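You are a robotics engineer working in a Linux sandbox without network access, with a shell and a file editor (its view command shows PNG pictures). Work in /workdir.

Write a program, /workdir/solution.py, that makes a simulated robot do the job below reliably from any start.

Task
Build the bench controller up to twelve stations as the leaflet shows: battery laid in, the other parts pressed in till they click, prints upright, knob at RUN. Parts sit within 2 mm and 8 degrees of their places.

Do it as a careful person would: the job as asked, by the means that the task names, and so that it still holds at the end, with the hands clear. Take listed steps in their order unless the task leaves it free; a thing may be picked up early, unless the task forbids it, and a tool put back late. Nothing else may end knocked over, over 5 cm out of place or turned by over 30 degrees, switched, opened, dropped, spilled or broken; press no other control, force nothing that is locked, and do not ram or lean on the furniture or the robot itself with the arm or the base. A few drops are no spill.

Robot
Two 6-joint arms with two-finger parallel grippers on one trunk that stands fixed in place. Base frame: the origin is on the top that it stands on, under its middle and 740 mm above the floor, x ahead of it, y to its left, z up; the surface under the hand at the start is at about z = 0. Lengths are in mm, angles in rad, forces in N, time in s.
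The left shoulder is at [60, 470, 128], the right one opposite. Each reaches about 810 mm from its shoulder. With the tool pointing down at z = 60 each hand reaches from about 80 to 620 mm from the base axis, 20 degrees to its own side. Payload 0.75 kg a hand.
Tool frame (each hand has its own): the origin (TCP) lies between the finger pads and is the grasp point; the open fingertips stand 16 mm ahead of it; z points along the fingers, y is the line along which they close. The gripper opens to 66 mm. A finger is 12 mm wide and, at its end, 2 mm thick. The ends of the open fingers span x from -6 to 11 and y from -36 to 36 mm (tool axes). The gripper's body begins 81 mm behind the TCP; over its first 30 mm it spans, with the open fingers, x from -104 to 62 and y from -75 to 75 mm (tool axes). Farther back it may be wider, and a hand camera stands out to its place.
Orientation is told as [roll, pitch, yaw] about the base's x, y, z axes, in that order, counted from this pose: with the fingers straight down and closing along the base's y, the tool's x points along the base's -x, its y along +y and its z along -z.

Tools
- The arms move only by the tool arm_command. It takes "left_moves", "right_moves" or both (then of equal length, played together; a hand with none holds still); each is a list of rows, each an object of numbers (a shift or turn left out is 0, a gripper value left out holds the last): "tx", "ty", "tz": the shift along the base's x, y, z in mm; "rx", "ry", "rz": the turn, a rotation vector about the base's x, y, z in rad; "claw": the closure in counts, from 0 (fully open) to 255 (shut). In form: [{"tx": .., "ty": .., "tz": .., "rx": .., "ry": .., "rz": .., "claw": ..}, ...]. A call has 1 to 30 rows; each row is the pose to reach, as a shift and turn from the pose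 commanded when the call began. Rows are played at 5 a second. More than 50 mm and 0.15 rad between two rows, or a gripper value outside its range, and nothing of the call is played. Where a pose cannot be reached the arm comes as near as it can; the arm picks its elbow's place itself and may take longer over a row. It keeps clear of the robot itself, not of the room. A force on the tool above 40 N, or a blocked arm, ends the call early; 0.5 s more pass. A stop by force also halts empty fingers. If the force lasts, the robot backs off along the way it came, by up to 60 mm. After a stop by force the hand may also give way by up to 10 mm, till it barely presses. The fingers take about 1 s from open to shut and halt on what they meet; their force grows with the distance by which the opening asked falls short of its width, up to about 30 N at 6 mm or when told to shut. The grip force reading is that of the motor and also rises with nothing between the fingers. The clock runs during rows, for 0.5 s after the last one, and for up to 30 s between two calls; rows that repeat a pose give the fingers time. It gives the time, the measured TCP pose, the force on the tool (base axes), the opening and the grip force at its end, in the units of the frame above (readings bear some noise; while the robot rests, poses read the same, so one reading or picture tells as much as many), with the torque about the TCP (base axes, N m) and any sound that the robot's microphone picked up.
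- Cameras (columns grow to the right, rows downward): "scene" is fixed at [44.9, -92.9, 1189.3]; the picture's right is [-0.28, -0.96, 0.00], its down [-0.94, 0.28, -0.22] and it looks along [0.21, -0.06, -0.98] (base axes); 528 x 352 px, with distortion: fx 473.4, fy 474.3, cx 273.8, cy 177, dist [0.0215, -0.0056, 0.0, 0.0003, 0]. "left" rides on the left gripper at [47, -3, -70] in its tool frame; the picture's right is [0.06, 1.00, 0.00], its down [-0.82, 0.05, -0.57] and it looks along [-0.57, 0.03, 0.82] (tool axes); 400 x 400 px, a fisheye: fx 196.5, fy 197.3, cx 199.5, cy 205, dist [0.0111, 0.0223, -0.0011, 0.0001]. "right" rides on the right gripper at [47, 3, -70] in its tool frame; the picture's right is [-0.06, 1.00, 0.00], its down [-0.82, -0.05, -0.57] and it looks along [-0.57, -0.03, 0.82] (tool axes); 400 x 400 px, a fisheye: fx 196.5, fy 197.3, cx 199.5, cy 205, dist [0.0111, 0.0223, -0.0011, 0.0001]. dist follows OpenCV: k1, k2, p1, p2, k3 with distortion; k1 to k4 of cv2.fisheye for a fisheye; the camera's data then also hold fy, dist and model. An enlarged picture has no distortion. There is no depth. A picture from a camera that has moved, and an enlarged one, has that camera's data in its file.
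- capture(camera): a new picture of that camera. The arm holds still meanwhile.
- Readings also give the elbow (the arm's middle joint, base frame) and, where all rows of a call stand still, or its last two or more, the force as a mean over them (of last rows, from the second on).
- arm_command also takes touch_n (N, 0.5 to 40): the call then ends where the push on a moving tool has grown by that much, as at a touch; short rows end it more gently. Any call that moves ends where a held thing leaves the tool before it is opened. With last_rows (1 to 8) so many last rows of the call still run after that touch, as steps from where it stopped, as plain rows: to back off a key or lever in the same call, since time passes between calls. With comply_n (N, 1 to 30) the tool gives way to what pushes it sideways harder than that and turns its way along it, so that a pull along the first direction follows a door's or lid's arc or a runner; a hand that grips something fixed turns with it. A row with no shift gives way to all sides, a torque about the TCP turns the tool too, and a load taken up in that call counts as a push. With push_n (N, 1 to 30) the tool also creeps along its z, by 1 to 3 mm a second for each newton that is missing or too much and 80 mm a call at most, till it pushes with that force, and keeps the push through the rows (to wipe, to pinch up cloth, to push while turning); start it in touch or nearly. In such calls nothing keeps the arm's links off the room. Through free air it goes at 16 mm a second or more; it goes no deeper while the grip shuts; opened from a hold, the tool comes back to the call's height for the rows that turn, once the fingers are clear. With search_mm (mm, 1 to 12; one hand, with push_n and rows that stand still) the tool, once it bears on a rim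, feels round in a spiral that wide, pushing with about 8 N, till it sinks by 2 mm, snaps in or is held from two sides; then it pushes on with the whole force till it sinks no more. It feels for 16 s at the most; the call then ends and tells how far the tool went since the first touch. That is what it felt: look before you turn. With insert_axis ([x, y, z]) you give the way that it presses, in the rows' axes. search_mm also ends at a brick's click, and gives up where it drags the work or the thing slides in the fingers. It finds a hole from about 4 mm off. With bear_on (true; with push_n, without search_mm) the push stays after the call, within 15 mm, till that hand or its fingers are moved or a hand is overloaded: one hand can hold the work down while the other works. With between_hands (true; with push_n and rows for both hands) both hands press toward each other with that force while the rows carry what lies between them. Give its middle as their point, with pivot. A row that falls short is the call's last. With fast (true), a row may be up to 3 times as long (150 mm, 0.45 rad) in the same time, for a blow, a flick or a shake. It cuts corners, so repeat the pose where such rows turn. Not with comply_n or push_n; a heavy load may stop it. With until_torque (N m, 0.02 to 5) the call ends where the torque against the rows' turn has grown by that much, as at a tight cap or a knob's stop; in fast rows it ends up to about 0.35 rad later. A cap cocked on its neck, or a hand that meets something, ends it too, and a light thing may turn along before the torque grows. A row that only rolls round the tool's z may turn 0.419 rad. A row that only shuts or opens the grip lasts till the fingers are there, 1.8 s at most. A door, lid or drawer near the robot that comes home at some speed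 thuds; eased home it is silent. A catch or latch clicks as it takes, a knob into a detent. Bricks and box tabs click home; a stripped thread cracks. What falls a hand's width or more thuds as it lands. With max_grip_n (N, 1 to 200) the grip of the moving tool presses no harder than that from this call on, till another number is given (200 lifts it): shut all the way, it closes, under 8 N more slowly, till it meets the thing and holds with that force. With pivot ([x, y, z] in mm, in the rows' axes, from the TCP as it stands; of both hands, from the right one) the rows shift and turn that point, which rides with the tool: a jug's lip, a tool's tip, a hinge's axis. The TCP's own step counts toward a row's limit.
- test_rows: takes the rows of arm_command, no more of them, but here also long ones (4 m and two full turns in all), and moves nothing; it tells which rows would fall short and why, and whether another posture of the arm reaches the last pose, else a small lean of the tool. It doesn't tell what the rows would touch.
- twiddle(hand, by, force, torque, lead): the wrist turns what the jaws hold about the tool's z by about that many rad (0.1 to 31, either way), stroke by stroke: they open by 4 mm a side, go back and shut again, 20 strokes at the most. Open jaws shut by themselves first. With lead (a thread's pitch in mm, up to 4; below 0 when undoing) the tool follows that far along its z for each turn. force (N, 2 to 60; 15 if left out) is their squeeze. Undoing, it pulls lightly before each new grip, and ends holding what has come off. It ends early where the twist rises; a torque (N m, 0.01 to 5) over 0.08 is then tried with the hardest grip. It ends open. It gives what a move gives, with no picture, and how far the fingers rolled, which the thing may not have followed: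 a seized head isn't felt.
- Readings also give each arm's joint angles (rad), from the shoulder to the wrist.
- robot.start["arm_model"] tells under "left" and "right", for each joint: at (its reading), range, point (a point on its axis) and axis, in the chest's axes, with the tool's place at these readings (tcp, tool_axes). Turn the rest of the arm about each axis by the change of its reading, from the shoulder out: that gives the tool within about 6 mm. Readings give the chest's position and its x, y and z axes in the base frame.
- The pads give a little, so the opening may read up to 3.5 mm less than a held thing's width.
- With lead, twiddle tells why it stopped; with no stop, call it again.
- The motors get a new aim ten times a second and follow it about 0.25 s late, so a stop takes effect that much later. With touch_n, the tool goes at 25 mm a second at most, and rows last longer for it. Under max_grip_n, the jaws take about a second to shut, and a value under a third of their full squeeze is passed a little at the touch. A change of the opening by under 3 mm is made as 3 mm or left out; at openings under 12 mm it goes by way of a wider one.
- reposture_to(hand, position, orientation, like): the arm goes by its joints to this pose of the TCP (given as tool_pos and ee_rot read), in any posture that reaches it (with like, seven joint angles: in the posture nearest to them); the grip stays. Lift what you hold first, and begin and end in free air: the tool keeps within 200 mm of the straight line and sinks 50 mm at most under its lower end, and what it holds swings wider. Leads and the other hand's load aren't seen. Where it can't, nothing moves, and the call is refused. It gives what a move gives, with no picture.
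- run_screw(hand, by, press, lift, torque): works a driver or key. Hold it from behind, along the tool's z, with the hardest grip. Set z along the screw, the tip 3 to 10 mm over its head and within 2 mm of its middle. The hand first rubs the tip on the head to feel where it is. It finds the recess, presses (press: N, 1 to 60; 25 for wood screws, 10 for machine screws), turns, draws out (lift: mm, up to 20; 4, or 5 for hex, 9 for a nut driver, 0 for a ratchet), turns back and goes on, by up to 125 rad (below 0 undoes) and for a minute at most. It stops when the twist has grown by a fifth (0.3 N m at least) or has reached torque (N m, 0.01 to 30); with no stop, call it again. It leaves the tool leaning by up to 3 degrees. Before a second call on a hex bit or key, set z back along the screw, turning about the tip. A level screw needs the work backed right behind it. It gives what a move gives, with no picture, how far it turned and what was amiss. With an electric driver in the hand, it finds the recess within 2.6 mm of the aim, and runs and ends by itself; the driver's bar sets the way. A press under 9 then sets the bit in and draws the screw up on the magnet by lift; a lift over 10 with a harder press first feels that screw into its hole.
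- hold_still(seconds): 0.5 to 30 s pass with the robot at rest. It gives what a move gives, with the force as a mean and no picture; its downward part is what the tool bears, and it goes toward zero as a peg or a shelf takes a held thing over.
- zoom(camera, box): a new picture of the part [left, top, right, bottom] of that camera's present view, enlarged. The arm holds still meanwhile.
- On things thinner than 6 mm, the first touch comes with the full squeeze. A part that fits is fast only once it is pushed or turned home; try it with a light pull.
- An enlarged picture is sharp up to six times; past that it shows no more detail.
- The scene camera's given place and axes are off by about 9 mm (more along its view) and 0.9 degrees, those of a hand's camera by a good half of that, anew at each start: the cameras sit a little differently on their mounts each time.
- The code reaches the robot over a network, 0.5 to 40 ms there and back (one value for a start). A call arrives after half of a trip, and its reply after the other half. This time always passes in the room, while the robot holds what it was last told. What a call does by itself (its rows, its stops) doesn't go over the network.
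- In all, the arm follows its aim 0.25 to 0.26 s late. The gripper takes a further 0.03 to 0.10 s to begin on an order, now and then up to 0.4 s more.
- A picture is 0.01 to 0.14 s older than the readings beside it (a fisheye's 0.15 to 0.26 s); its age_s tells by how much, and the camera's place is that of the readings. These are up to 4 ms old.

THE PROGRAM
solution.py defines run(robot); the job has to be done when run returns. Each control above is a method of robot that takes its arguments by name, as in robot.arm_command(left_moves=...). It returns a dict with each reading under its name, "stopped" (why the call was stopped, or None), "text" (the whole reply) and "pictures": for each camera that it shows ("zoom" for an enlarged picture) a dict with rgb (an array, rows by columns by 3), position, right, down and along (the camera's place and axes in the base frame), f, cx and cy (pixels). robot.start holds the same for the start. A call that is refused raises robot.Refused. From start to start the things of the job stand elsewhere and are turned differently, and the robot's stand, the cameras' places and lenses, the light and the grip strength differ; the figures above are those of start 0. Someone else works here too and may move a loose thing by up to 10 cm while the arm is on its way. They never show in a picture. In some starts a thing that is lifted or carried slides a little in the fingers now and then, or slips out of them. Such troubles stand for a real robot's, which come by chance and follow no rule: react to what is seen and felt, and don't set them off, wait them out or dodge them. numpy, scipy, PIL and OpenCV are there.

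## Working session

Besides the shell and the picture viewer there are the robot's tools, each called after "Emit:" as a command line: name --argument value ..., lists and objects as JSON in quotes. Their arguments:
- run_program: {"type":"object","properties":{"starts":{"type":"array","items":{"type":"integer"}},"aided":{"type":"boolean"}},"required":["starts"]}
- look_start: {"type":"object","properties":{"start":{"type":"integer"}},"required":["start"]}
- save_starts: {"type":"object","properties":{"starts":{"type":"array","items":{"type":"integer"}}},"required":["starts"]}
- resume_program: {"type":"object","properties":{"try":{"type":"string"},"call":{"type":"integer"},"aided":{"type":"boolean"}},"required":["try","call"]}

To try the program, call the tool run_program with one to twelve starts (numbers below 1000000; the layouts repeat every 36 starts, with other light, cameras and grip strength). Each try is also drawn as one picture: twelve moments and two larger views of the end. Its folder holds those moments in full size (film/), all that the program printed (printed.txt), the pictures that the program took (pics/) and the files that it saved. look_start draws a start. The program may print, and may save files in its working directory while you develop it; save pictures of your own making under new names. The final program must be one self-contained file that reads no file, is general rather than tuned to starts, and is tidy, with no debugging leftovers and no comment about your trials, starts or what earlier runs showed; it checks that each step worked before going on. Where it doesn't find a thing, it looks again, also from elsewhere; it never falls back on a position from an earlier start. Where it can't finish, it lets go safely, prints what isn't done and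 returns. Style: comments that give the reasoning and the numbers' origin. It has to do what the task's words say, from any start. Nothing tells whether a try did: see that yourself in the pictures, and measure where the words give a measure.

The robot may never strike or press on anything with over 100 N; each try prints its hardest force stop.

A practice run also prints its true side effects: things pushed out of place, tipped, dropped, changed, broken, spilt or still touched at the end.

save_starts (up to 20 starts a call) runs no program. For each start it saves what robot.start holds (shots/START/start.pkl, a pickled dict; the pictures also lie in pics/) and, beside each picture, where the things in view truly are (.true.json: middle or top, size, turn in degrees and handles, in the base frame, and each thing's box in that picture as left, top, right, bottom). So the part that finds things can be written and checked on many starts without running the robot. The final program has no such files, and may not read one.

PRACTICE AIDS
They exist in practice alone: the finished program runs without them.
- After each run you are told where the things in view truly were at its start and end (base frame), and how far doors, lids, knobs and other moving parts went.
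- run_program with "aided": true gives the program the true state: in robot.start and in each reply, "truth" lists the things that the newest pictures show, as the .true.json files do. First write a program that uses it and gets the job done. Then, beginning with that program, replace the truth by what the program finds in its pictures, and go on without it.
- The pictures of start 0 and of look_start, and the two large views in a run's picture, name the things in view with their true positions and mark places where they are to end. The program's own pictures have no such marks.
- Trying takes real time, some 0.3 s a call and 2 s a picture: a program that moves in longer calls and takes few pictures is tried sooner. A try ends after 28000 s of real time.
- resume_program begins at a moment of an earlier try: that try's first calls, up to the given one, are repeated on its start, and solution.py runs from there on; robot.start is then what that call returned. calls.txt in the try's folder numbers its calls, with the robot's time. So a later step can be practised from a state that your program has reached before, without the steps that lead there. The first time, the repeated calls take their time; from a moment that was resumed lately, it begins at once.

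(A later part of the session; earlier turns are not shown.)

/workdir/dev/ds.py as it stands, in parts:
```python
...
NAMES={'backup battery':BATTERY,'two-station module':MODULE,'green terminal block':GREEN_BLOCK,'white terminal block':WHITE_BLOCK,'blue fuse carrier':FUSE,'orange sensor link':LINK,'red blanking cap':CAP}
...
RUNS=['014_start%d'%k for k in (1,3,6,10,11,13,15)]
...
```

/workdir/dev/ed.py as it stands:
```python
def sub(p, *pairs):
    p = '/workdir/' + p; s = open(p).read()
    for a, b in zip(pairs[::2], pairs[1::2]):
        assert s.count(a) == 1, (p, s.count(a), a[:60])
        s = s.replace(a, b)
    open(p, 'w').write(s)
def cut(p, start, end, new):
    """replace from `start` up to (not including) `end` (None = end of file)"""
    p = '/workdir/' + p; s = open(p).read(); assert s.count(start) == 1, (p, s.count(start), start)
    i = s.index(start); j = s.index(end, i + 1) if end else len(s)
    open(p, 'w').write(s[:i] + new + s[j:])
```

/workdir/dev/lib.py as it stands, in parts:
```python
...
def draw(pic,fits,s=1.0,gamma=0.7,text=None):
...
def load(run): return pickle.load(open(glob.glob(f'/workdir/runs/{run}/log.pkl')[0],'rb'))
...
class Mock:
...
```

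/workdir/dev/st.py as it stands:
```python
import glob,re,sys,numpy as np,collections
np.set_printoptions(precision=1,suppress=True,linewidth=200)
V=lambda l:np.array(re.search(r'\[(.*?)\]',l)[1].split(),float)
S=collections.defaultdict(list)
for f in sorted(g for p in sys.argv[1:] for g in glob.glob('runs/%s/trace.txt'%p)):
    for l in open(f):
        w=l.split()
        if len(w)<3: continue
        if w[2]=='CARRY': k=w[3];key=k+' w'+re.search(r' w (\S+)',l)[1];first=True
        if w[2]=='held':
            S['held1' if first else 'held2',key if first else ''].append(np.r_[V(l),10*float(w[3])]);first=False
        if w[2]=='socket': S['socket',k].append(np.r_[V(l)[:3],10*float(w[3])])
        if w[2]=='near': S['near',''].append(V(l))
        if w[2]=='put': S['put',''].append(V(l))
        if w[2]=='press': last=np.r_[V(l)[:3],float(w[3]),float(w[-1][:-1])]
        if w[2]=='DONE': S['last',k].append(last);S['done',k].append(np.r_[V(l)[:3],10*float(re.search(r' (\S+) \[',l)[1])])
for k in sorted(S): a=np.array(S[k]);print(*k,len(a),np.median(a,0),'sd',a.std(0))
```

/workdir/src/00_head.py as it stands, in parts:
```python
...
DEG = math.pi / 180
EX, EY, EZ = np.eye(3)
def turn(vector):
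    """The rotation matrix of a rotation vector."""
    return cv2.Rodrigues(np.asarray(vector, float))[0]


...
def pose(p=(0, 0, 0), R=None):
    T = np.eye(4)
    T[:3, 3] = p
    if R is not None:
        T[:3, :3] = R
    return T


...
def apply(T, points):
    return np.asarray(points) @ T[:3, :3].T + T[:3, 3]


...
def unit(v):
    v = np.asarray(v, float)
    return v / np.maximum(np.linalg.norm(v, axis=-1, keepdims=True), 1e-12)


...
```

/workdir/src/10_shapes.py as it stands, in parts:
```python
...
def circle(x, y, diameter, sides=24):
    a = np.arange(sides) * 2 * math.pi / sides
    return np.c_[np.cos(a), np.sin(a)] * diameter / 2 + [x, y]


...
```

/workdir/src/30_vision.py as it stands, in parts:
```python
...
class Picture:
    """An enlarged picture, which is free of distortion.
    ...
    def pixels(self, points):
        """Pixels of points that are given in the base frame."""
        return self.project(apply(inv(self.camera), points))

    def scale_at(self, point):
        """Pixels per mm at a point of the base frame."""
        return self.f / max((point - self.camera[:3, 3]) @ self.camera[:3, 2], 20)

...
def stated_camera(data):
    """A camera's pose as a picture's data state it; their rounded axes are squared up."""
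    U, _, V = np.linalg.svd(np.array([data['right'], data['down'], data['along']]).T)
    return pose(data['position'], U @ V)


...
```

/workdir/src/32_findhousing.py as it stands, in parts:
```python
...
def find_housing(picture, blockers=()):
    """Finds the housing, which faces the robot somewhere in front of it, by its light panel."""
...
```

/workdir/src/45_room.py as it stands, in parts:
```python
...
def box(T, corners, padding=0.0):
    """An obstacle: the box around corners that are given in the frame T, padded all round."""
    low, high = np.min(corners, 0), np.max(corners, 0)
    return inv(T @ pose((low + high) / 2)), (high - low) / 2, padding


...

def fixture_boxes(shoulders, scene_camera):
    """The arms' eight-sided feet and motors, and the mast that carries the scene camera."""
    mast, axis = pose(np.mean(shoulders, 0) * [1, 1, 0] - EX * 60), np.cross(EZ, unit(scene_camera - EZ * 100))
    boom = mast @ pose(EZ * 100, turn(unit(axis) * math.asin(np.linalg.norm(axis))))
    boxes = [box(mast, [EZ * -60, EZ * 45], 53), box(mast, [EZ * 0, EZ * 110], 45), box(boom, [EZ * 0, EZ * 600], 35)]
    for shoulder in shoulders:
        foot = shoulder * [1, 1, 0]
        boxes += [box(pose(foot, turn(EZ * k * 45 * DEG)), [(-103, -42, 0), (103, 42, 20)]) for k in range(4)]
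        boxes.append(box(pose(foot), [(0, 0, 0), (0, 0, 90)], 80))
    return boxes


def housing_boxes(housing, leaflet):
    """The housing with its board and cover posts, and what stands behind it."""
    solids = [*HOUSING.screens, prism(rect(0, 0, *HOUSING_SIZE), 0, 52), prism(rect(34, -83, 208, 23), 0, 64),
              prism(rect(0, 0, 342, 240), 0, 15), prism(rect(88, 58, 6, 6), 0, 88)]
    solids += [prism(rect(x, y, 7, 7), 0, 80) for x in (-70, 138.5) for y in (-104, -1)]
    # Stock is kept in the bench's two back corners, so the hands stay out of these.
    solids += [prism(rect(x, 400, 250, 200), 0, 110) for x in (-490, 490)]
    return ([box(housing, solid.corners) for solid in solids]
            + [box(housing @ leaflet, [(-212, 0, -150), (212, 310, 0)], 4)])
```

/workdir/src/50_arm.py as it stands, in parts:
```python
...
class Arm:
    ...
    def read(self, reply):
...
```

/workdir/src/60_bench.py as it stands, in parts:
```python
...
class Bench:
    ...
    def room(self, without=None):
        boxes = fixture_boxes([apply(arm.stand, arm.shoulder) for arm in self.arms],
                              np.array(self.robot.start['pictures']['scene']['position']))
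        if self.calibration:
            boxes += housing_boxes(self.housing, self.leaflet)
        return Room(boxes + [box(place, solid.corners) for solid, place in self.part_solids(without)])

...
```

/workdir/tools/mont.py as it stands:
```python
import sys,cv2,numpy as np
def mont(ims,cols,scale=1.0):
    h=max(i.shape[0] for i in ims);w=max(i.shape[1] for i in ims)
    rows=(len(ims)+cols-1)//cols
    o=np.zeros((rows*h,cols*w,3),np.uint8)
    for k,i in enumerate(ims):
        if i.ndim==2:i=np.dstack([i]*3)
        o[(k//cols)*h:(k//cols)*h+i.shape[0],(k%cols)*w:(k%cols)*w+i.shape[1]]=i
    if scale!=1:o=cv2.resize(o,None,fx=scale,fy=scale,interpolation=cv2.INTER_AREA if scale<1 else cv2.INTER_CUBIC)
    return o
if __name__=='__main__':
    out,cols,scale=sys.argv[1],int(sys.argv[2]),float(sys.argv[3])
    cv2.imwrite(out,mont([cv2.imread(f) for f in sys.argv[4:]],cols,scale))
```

View /workdir/tmp/m1.png

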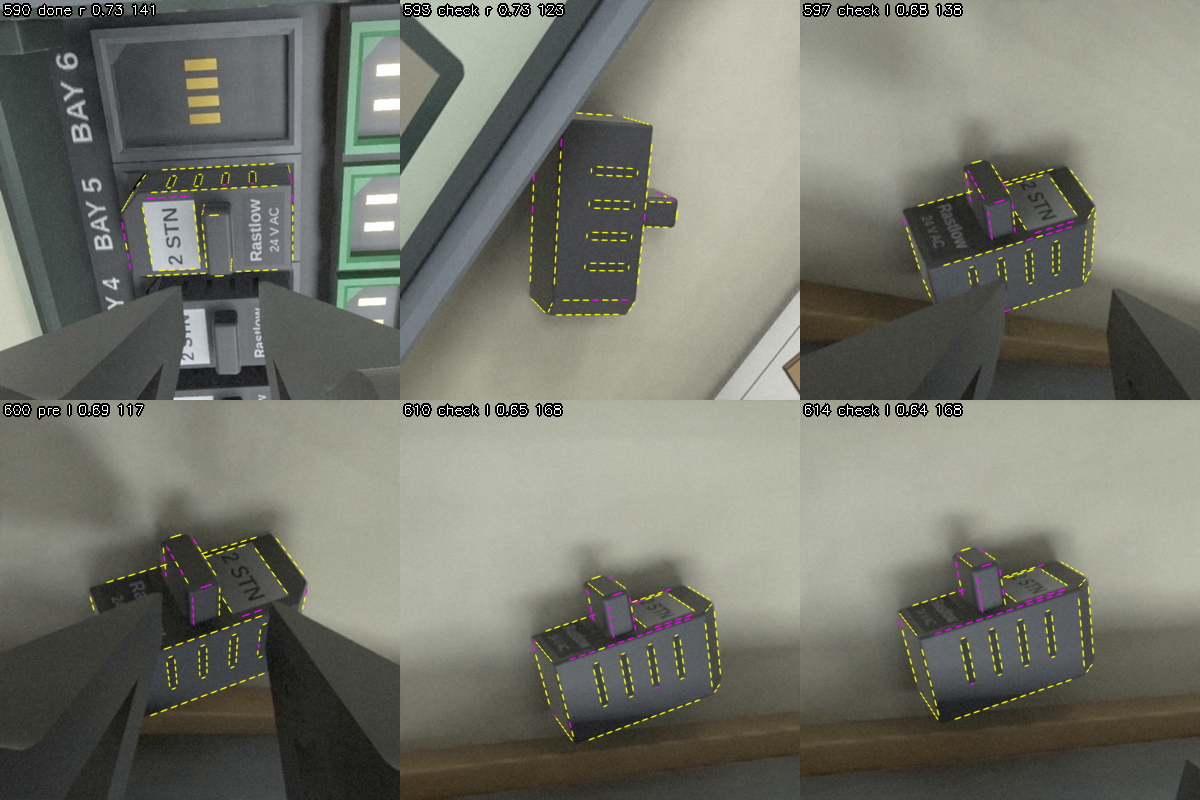

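View /workdir/tmp/m.png

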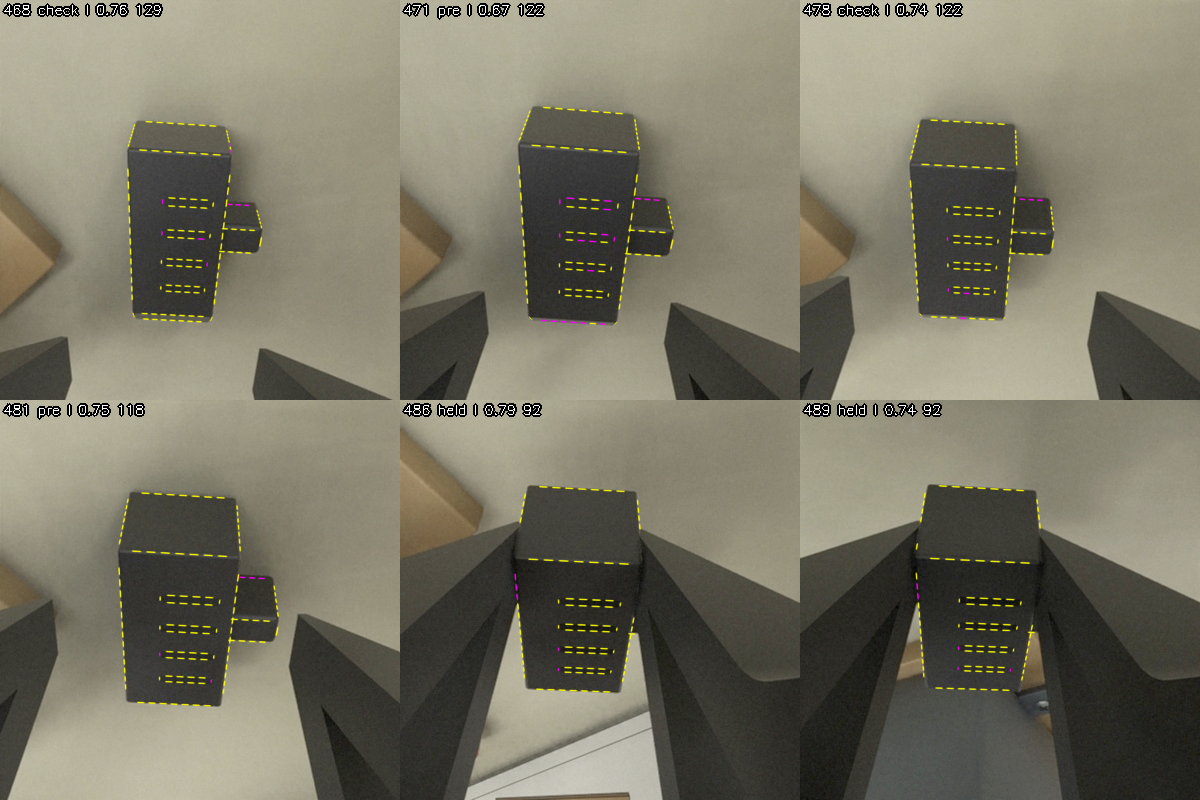

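```bash
cd /workdir && export OMP_NUM_THREADS=1 && ls shots/3 shots/3/pics && python - <<'E'
import json,glob,numpy as np
d=json.load(open(glob.glob('shots/3/pics/*scene.true.json')[0])); print(str(d)[:700])
E
cat > dev/t8.py <<'E'
exec(open('/workdir/dev/ds.py').read())
for r in RUNS+['015_start%d'%k for k in (0,10,15,16)]:
    L=load(r);print(r,[e for e in L if e['what']=='cal'][0]['scene'])
    for e in L:
        if e['what']=='call' and 'body' in e['r']['text']:
            s='left' if 'left_moves' in e['kw'] else 'right';print('   ',e['n'],s,e['r'][s+'_tool_pos'],e['r'][s+'_joint angles'])
E
python dev/t8.py; cat dev/t3.py; cat runs/015_start16/printed.txt | head -40; ls runs/015_start16
```

```text
shots/3:
pics
start.pkl

shots/3/pics:
000_left.json
000_left.png
000_left.true.json
000_right.json
000_right.png
000_right.true.json
000_scene.json
000_scene.png
000_scene.true.json
{'time_s': 0.0, 'things': [{'name': 'backup battery', 'centre': [371.0, 459.0, 9.0], 'size': [26.0, 48.0, 17.0], 'yaw': -79.0, 'tilt': 0, 'foot_top_z': [0.0, 17.0], 'box': [216, 112, 230, 123]}, {'name': 'two-station module', 'centre': [468.0, 326.0, 11.0], 'size': [22.0, 44.0, 32.0], 'yaw': 34.0, 'tilt': 90, 'foot_top_z': [0.0, 23.0], 'box': [261, 117, 274, 125]}, {'name': 'two-station module', 'centre': [220.0, 456.0, 11.0], 'size': [22.0, 44.0, 32.0], 'yaw': -102.0, 'tilt': 90, 'foot_top_z': [0.0, 23.0], 'box': [180, 128, 194, 140]}, {'name': 'two-station module', 'centre': [380.0, 398.0, 11.0], 'size': [22.0, 44.0, 32.0], 'yaw': -175.0, 'tilt': 90, 'foot_top_z': [0.0, 23.0], 'box': [231,
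014_start1 [-110.3 -680.1 1330.8]
014_start3 [-293.4 -530.4  797.5]
014_start6 [-190.4 -713.   823. ]
014_start10 [-135.1  796.3  850.7]
    547 right [181.6, -458.0, 68.7] [-0.326, -0.185, 0.0, 2.513, 0.258, 1.424, -0.607]
014_start11 [ -94.1 -626.1 1012.7]
014_start13 [-206.  -757.8  777.5]
014_start15 [ -36.   578.1 1023.8]
    509 right [158.8, -364.8, 71.8] [1.297, -0.25, 0.0, 2.522, -0.349, 1.351, 1.363]
015_start0 [  44.9  -92.9 1189.3]
015_start10 [-135.1  796.3  850.7]
015_start15 [ -36.   578.1 1023.8]
015_start16 [-279.9 -939.8 1206.7]
    651 right [140.0, -338.9, 40.2] [1.349, -0.349, 0.0, 2.646, -0.291, 1.033, -0.691]
    657 right [143.6, -344.8, 56.2] [1.325, -0.414, 0.0, 2.628, -0.286, 1.112, 2.41]
exec(open('/workdir/dev/ds.py').read())
for r in RUNS[int(sys.argv[1])::2]:
    L=load(r);b=world(L)
    for n,T,lead in [e for e in L if e['what']=='parts'][0]['parts']:
        p=Part(KIND[n],T)
        if not any(np.linalg.norm(p.middle-o.middle)<max(25,o.kind.shape.radius*(p.kind is WHITE_BLOCK)) for o in b.parts): b.parts.append(p)
    out=[];t=time.time()
    for s in JOB:
        c=[p for p in b.parts if p.kind is s.kind and not p.socket]
        if not c: out.append(s.name+':none');continue
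        c.sort(key=lambda p:np.linalg.norm(p.middle-(130,0,0)))
        o=s.name+':'
        for p in c:
            for k in range(5):
                m=Planner(b,p).plan(s)
                if not m: m=Planner(b,p).fetch();o+=' FETCH'
                if not m: o+='FAIL%s'%p.middle.round();break
                tl=lambda T:round(math.acos(-(T@m.grasp.T)[2,2]*.99999)/DEG)
                o+=(' %.0f'%m.cost if k==0 else '')+' %s%d/%d>%d'%(m.arm.side[0],m.grasp.width,tl(p.T),tl(m.target));p.put(m.target)
                if m.fits: p.socket=s;break
            if p.socket:break
        out.append(o)
    print(r,b.housing[:2,3].round(),'%.0fs'%(time.time()-t),' | '.join(o for o in out if 'F' in o or 'bay 1' in o).replace('terminal ','t'))
At the bay 5: the fingers did not shut squarely on the module.
At the terminal 2: the green block needed a second look.
At the terminal 2: the right arm fell short: out of reach.
At the terminal 2: the right arm fell short: out of reach.
At the terminal 2: the green block did not go home.
At the terminal 2: no clear way for the right arm.
At the terminal 2: no clear way for the right arm.
At the fuse: no clear way for the right arm.
At the fuse: the fuse carrier needed a second look.
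At the battery: the battery needed a second look.
At the battery: the battery lies otherwise than it seemed.
At the battery: the right arm fell short: out of reach.
At the battery: the right arm fell short: out of reach.
undone [] 1467.3
calls.txt
film
film.png
log.pkl
pics
printed.txt
solution.py
trace.txt
```

```bash
cd /workdir && export OMP_NUM_THREADS=1 && ls runs/015_start16/film | head -30 && sed -n '/^ 64[0-9]/,/^ 70[0-9]/p' runs/015_start16/trace.txt | cut -c1-230; python - <<'E'
import cv2,sys
sys.path.insert(0,'tools')
from mont import mont
cv2.imwrite('tmp/m.png',mont([cv2.imread(f'shots/{k}/pics/000_scene.png') for k in (16,10,6,13)],2))
E
```

```text
00_0s.png
01_44s.png
02_82s.png
03_143s.png
04_227s.png
05_366s.png
06_507s.png
07_695s.png
08_861s.png
09_1059s.png
10_1243s.png
11_1471s.png
 644  791.7 SETBACK terminal 2 the green block needed a second look
 644  791.7 CARRY terminal 2 right w 16 [ 132.4 -345.9    8.8] -> [ 277.2 -149.    58. ] tilts [13, 13] cost 3.6 lead 94
 650  799.5 pre 0.69 [ 0.1 -0.1 -0.   0.   0.   0.2]
 651  800.6    > right hand out of reach, approached as far as the arm can: row 3 (row 3: the arm would meet the robot's body; short by 6.0 mm and 0.0 rad)
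 651  800.6 SETBACK terminal 2 the right arm fell short: out of reach
 652  802.3 CARRY terminal 2 right w 16 [ 132.5 -345.     9. ] -> [ 277.2 -149.    58. ] tilts [13, 13] cost 3.8 lead 124
 657  810.7    > right hand out of reach, approached as far as the arm can: row 3 (row 3: the arm would meet the robot's body; short by 4.0 mm and 0.0 rad)
 657  810.7 SETBACK terminal 2 the right arm fell short: out of reach
 657  810.7 CARRY terminal 2 right w 16 [ 133.2 -345.4    9.5] -> [ 277.2 -149.    58. ] tilts [26, 26] cost 5.0 lead 126
 664  822.3 pre 0.65 [ 0.1  0.  -0.3  0.   0.  -0.3]
 666  825.0 shut 14.9 28.2 [0.1 0.  0.4]
 669  827.7 held 0.72 14.9 [-0.7 -0.2 -0.1  0.7 -5.7 -0.6]
 674  837.3 held 0.60 14.9 [ 0.4  0.1 -1.4  0.6 -0.8 -0.3]
 675  837.3 socket 0.84 107 [ 0.1 -0.   0.  -0.   0.   0. ]
 678  840.6 near [ 0.4  0.4  9.8 -0.2 -0.2 -0.3]
 679  842.1 press 0 [-2.   0.4  5.2  0.2  0.6  0.3] [-4.1, -8.7, 15.6]
 680  842.8 press 6 [-2.   0.3  5.1  0.1  0.8  0. ] [-2.2, -5.6, 21.8]
 681  843.5 press 12 [-2.1  0.3  5.2 -0.1  0.9 -0.1] [-0.6, -3.6, 24.3]
 685  846.4 held 0.62 14.9 [-0.1 -0.3  1.2  1.4  2.4  0. ]
 686  846.4 socket 0.84 102 [ 0.2  0.1 -0.2 -0.1 -0.   0. ]
 688  848.3 near [-0.5 -0.5 10.1 -0.  -0.4  0.3]
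 689  849.8 press 0 [-2.2  2.4  5.2  0.4  0.6  0.2] [-1.1, -3.7, 12.2]
 690  850.5 press 6 [-2.2  2.3  5.2  0.5  0.8  0.3] [0.7, -2.1, 17.1]
 691  851.2 press 12 [-2.2  2.3  5.3  0.5  0.8  0.3] [2.7, 1.8, 19.5]
 695  854.1 held 0.71 14.9 [-0.6 -0.3  1.2  1.3 -1.2  0.8]
 696  854.1 socket 0.86 108 [ 0.3  0.3  0.  -0.  -0.  -0. ]
 698  856.2 near [ 0.  -0.7  9.8 -0.2  0.1  0.4]
 699  857.7 press 0 [-0.1  0.7  3.3 -0.   0.2 -0. ] [-3.7, -8.5, 16.6]
 700  858.5 press 6 [-0.6  0.6  3.2  0.1  0.5  0. ] [-3.6, -4.2, 22.5]
```

View /workdir/tmp/m.png

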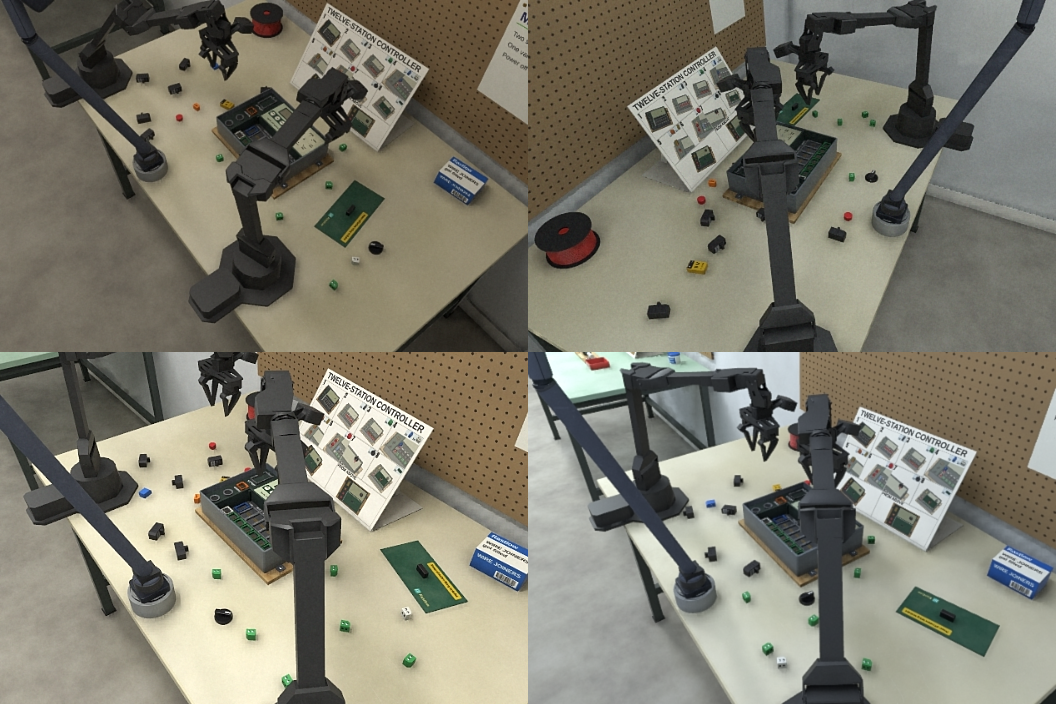

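```bash
cd /workdir && export OMP_NUM_THREADS=1 && cat > dev/t8.py <<'E'
exec(open('/workdir/dev/ds.py').read())
ims=[]
for k in range(18):
    d=Mock(k).start['pictures']['scene'];p=Picture(d,stated_camera(d));im=draw(p,[],1,text='%d %s'%(k,np.round(d['position'])))
    m=np.array([0,0,70.]);c=np.array(d['position'])-m;u=unit(c);back=unit(-EX+u*u[0])
    for s in np.linspace(0,1,12):
        X=m+s*(c/2+back*np.linalg.norm(c)/2*math.tan(24*DEG))
        cv2.circle(im,tuple(int(v) for v in p.pixels(X)),int(20*p.scale_at(X)),(0,255,255),1)
    ims.append(cv2.resize(im,None,fx=.55,fy=.55,interpolation=cv2.INTER_AREA))
cv2.imwrite('tmp/m.png',mont(ims,5))
E
python dev/t8.py
```

```text
(no output)
```

View /workdir/tmp/m.png

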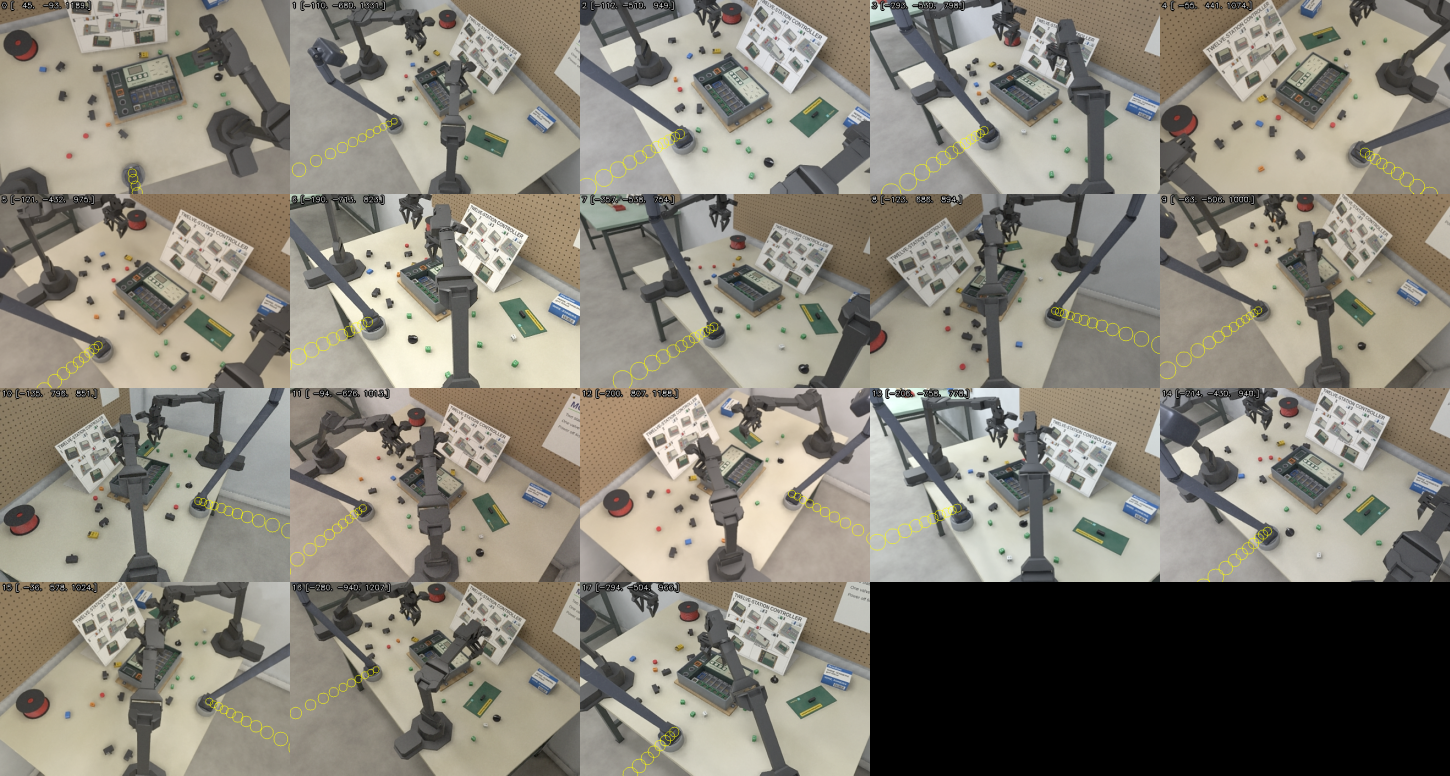

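```bash
cd /workdir && export OMP_NUM_THREADS=1 && cat > dev/t8.py <<'E'
exec(open('/workdir/dev/ds.py').read())
ims=[]
for k in range(18):
    d=Mock(k).start['pictures']['scene'];p=Picture(d,stated_camera(d));im=draw(p,[],1,text='%d'%k)
    for a,col in((0,(0,0,255)),(20,(0,255,255)),(40,(0,255,0))):
      for s in np.linspace(0,600,13):
        X=np.array([0,0,60.])+s*np.array([-math.sin(a*DEG),0,math.cos(a*DEG)])
        cv2.circle(im,tuple(int(v) for v in p.pixels(X)),3,col,-1)
    ims.append(cv2.resize(im,None,fx=.55,fy=.55,interpolation=cv2.INTER_AREA))
cv2.imwrite('tmp/m.png',mont(ims,5))
E
python dev/t8.py
```

```text
(no output)
```

View /workdir/tmp/m.png

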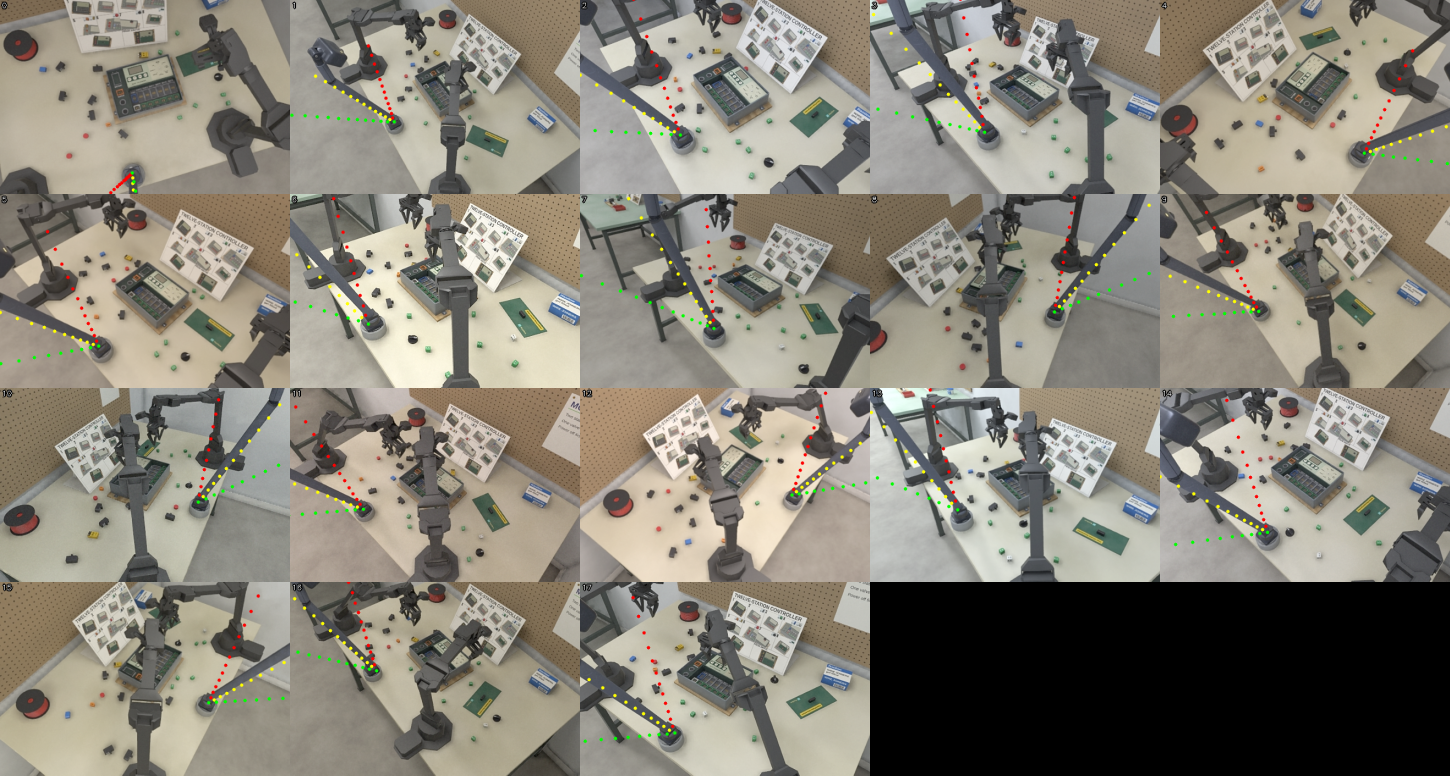

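```bash
cd /workdir && export OMP_NUM_THREADS=1 && python - <<'E'
exec(open('dev/ed.py').read())
cut('src/45_room.py','def fixture_boxes','def housing_boxes','''def fixture_boxes(shoulders):
    """The arms' eight-sided feet and motors, and the camera mast, whose boom leans back by 17 degrees."""
    mast = pose(np.mean(shoulders, 0) * [1, 1, 0] - EX * 60)
    boxes = [box(mast, [EZ * -60, EZ * 30], 53),
             box(mast @ pose(EZ * 70, turn(EY * -17 * DEG)), [EZ * 0, EZ * 600], 35)]
    for shoulder in shoulders:
        foot = shoulder * [1, 1, 0]
        boxes += [box(pose(foot, turn(EZ * k * 45 * DEG)), [(-103, -42, 0), (103, 42, 20)]) for k in range(4)]
        boxes.append(box(pose(foot), [EZ * 0, EZ * 90], 80))
    return boxes


''')
sub('src/60_bench.py','''        boxes = fixture_boxes([apply(arm.stand, arm.shoulder) for arm in self.arms],
                              np.array(self.robot.start['pictures']['scene']['position']))
''','''        boxes = fixture_boxes([apply(arm.stand, arm.shoulder) for arm in self.arms])
''')
E
cat > dev/t8.py <<'E'
exec(open('/workdir/dev/ds.py').read())
import json
for k in range(18):
    d=Mock(k).start['pictures']['scene'];f=find_housing(Picture(d,stated_camera(d)));H=f.T
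    e=np.array(d['position']);h=apply(H,(0,0,80));h=e+(h-e)*(80-e[2])/(h[2]-e[2])
    P=[t for c in('scene','left','right') for t in json.load(open(f'shots/{k}/pics/000_{c}.true.json'))['things'] if t['name'] in NAMES]
    P={tuple(t['centre']):t for t in P}
    lf=[np.round([x for x in load(r) if x['what']=='cal'][0]['leaflet'][:2,3]) for r in RUNS+['015_start0','015_start16'] if r.endswith('t%d'%k)]
    print(k,h[:2].round(),'%.2f'%f.support,lf,len(P),[(NAMES[t['name']].name[:3],*map(int,c[:2]),int(t['yaw']),int(math.hypot(c[0]-60,470-abs(c[1])))) for c,t in P.items() if c[0]>h[0]+110 and abs(c[1]-h[1])<200 or not 150<math.hypot(c[0]-60,470-abs(c[1]))<590])
E
python dev/t8.py
```

```text
0 [ 345. -150.] 0.57 [array([-28., 220.])] 16 [('bat', 522, -191, -12, 539), ('mod', 519, 34, -1, 633), ('gre', 513, -273, 52, 493), ('gre', 187, -502, -5, 130)]
1 [457. 507.] 0.17 [array([-24., 226.])] 16 [('gre', 520, -55, 154, 619)]
2 [311.  91.] 0.56 [] 16 [('whi', 447, 55, -54, 567)]
3 [324.  90.] 0.51 [array([-48., 223.])] 16 []
4 [ 372. -156.] 0.58 [] 16 [('bat', 521, 34, 163, 634), ('mod', 538, -66, 36, 625), ('gre', 515, -232, 100, 513), ('gre', 94, -608, -164, 142)]
5 [362.  49.] 0.53 [] 16 [('mod', 197, 428, -117, 143), ('gre', 540, -130, -179, 588), ('gre', 542, -75, 122, 623)]
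6 [681. 297.] 0.22 [array([-24., 229.])] 16 [('gre', 113, -348, -98, 133), ('fus', 161, 378, -98, 136)]
7 [344. 140.] 0.53 [] 16 [('mod', 524, 292, -180, 496), ('gre', 539, -50, -134, 637)]
8 [359. -58.] 0.38 [] 16 [('bat', 533, 28, -92, 647), ('mod', 537, -168, 143, 564), ('gre', 72, -328, 160, 142)]
9 [373.  66.] 0.35 [] 16 [('mod', 525, 138, -6, 571), ('whi', 599, -218, -56, 595)]
10 [  98. -466.] 0.19 [array([ 12., 214.])] 16 [('gre', 203, -435, -171, 147), ('gre', 248, -477, -129, 188), ('gre', 417, -399, 150, 363), ('gre', 313, -389, 120, 265), ('whi', 313, -266, -22, 325), ('sen', 533, 88, -165, 607)]
11 [115. 464.] 0.18 [array([ -8., 247.])] 16 []
12 [343.  50.] 0.43 [] 16 [('bat', 532, 190, -42, 548), ('mod', 544, -28, 179, 655), ('gre', 495, -136, -46, 548), ('gre', 453, -142, -67, 511), ('sen', 160, 390, 27, 128)]
13 [105. 450.] 0.14 [array([ 40., 211.])] 16 [('bat', 434, 305, 163, 408), ('mod', 128, 352, 173, 136), ('mod', 237, 287, -128, 254), ('mod', 351, 432, -24, 293), ('mod', 645, 400, 41, 589), ('gre', 511, -85, -36, 592)]
14 [344.  98.] 0.53 [] 16 [('mod', 540, 277, 38, 517), ('gre', 558, 35, -172, 661), ('fus', 142, 373, -159, 127)]
15 [ 604. -559.] 0.19 [array([ 92., 229.])] 16 [('bat', 532, 24, -50, 649), ('mod', 541, 117, -128, 596), ('mod', 183, 398, -165, 142), ('gre', 190, -398, -117, 148)]
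16 [479. 299.] 0.20 [array([ 16., 244.])] 16 [('mod', 492, 55, 59, 599), ('gre', 126, -349, 120, 137)]
17 [350.  80.] 0.42 [] 16 [('mod', 536, 152, 123, 572), ('gre', 187, -391, 143, 149), ('gre', 534, -73, -20, 618)]
```

```bash
cd /workdir && export OMP_NUM_THREADS=1 && python dev/st.py '015*' | grep -E "^(last|done|near|put)" ; grep -A14 -E "CARRY (knob|cap 1|cover).*(79|68|80)\.[0-9 ]\]" runs/015_start16/trace.txt | grep -E "CARRY|press|snap|near" | cut -c1-200; tail -22 runs/015_start16/trace.txt | cut -c1-200
```

```text
done battery 2 [-0.2 -0.7  1.5  7.6] sd [0.5 0.2 1.2 0.5]
done bay 20 [-0.6  0.2  0.7  6.6] sd [0.6 0.3 0.6 0.3]
done cap 4 [-0.4  0.3 -0.8  7.9] sd [0.3 0.3 0.3 0.8]
done common 2 [ 0.1  0.  -0.9  7.2] sd [0.2 0.2 0.5 0.1]
done cover 1 [0.  0.2 0.3 7.2] sd [0. 0. 0. 0.]
done fuse 2 [-1.   0.1 -0.9  7.1] sd [0.1 0.3 0.  0. ]
done knob 2 [ 0.   0.3 -0.3  7.8] sd [0.1 0.1 0.  0.1]
done sensor 2 [0.1 0.2 0.2 8.2] sd [0.1 0.1 0.2 0. ]
done terminal 12 [ 0.2 -0.1 -0.5  7.1] sd [0.3 0.2 1.1 0.7]
last battery 2 [-0.1 -0.4  1.1  6.   7.5] sd [0.1 0.4 0.2 6.  3.6]
last bay 20 [ 0.   0.   0.4 18.  21.5] sd [0.3 0.4 0.3 5.7 3.9]
last cap 4 [-0.2  0.3 -0.6 30.  22.4] sd [0.4 0.6 0.5 2.6 2.3]
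last common 2 [-0.2  0.3 -0.4 12.  12.9] sd [0.2 0.4 0.4 0.  0.1]
last cover 1 [-2.5  0.1  0.7 12.  17.4] sd [0. 0. 0. 0. 0.]
last fuse 2 [-0.1  0.2 -0.2 15.  18.1] sd [0.4 0.1 0.1 3.  1.6]
last knob 2 [ 0.1  0.1  0.7 33.  28.2] sd [0.1 0.2 0.7 9.  2.8]
last sensor 2 [ 0.2 -0.4  0.1 27.  22.1] sd [0.1 0.3 0.1 9.  0.9]
last terminal 12 [ 0.6  0.  -0.2 12.  15.2] sd [0.7 0.3 0.9 7.1 7.7]
near  61 [-0.1  0.  10.5  0.   0.   0. ] sd [0.5 0.4 1.4 0.1 0.2 0.2]
put  40 [ 0.3  0.4  0.9  0.  -0.1  0. ] sd [1.  1.  1.7 0.3 0.2 0.3]
1093 1321.8 CARRY cap 1 left w 24 [180.2 131.9   8.5] -> [315.  -34.5  68. ] tilts [13, 13] cost 1.9 lead 17
1113 1346.7 near [-0.3  0.5  8.4  0.1 -0.  -0. ]
1114 1348.0 press 0 [ 0.3  0.3  1.2  0.1 -0.2 -0. ] [5.1, -12.4, 2.7]
1115 1348.8 press 6 [-0.   0.3  1.1 -0.1 -0.3  0.1] [1.3, -3.4, 4.6]
1116 1349.5 press 12 [-0.4  0.4  1.2 -0.1 -0.2  0.1] [-0.7, 2.6, 4.0]
1117 1350.4 press 18 [-0.4  0.4  1.  -0.1 -0.5  0.1] [4.5, -8.8, 13.0]
1118 1351.1 press 24 [-0.4  0.4  0.9 -0.1 -0.5  0.1] [6.0, -11.0, 19.0]
1119 1351.9    > heard: snap
1119 1351.9 press 30 [-0.1  0.6  0.  -0.1 -0.5  0.2] [6.3, -14.3, 23.2]
1124 1356.4 DONE cap 1 snap 0.75 [ 0.3  0.6 -0.7 -0.2  0.3  0. ]
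1156 1396.4 CARRY knob right w 10.4 [ 372.4 -614.5   10.1] -> [ 419.2 -231.4   79. ] tilts [0, 0] cost 1.4 lead 37
1175 1424.0 near [-0.3  0.2 12.9  0.1 -0.1 -0. ]
1176 1425.7 press 0 [-0.5 -0.2  4.8  0.8  0.2  0.2] [4.6, 3.4, 1.2]
1177 1426.5 press 6 [-0.3 -0.3  3.2  0.9  0.3  0.1] [6.7, 4.3, 7.9]
1178 1427.2 press 12 [-0.3 -0.3  3.3  0.8  0.5  0.2] [6.7, 3.0, 10.8]
1179 1427.9 press 18 [-0.3 -0.4  3.4  0.7  0.6  0.1] [8.3, 4.0, 15.9]
1180 1428.6 press 24 [-0.2 -0.4  3.4  0.8  0.6  0.1] [10.3, 6.3, 19.0]
1181 1429.3 press 30 [-0.2  0.1  2.6  1.   0.8  0.1] [10.7, 6.3, 23.1]
1182 1430.1 press 36 [ 0.2 -0.   1.5  0.9  0.8  0.1] [11.0, 6.6, 27.5]
1183 1430.8 press 42 [ 0.3 -0.1  1.3  0.8  0.9 -0.1] [11.6, 5.6, 31.0]
1189 1436.2 CARRY cover right w 12 [ 395.2 -484.4    8.6] -> [ 308.3 -178.9   80. ] tilts [0, 0] cost 1.4 lead 390
1210 1460.0 near [ 0.  -0.8 11.3 -0.1 -0.  -0. ]
1211 1461.5 press 0 [-2.  -0.1  2.4  0.1  0.2  0.1] [1.0, 2.7, 5.3]
1212 1462.2 press 6 [-2.1  0.2  1.5  0.2  0.4  0. ] [2.0, 3.4, 15.4]
1213 1462.9    > heard: snap
1213 1462.9 press 12 [-2.5  0.1  0.7  0.2  0.4  0. ] [1.3, 3.5, 17.4]
1218 1467.3 DONE cover snap 0.72 [-0.   0.2  0.3 -0.5  0.2 -0. ]
1177 1426.5 press 6 [-0.3 -0.3  3.2  0.9  0.3  0.1] [6.7, 4.3, 7.9]
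1178 1427.2 press 12 [-0.3 -0.3  3.3  0.8  0.5  0.2] [6.7, 3.0, 10.8]
1179 1427.9 press 18 [-0.3 -0.4  3.4  0.7  0.6  0.1] [8.3, 4.0, 15.9]
1180 1428.6 press 24 [-0.2 -0.4  3.4  0.8  0.6  0.1] [10.3, 6.3, 19.0]
1181 1429.3 press 30 [-0.2  0.1  2.6  1.   0.8  0.1] [10.7, 6.3, 23.1]
1182 1430.1 press 36 [ 0.2 -0.   1.5  0.9  0.8  0.1] [11.0, 6.6, 27.5]
1183 1430.8 press 42 [ 0.3 -0.1  1.3  0.8  0.9 -0.1] [11.6, 5.6, 31.0]
1184 1431.5    > heard: snap
1189 1436.2 DONE knob snap 0.77 [ 0.1  0.4 -0.3 -0.3  0.4 -0.3]
1189 1436.2 CARRY cover right w 12 [ 395.2 -484.4    8.6] -> [ 308.3 -178.9   80. ] tilts [0, 0] cost 1.4 lead 390
1196 1445.3 pre 0.76 [ 0.4 -0.1  0.4  0.1  0.1  0.1]
1198 1448.0 shut 11.1 28.1 [-0.  -0.  -0.1]
1201 1450.7 held 0.67 11.1 [-1.4 -0.5 -0.6  0.6  0.5 -0.1]
1205 1456.6 held 0.70 11.1 [ 0.   0.1  3.3 -0.4 -0.6 -0. ]
1206 1456.6 socket 0.00 0 [ 0. -0.  0.  0.  0.  0.]
1210 1460.0 near [ 0.  -0.8 11.3 -0.1 -0.  -0. ]
1211 1461.5 press 0 [-2.  -0.1  2.4  0.1  0.2  0.1] [1.0, 2.7, 5.3]
1212 1462.2 press 6 [-2.1  0.2  1.5  0.2  0.4  0. ] [2.0, 3.4, 15.4]
1213 1462.9    > heard: snap
1213 1462.9 press 12 [-2.5  0.1  0.7  0.2  0.4  0. ] [1.3, 3.5, 17.4]
1218 1467.3 DONE cover snap 0.72 [-0.   0.2  0.3 -0.5  0.2 -0. ]
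1220 1470.8 cpu 125.469755385
```

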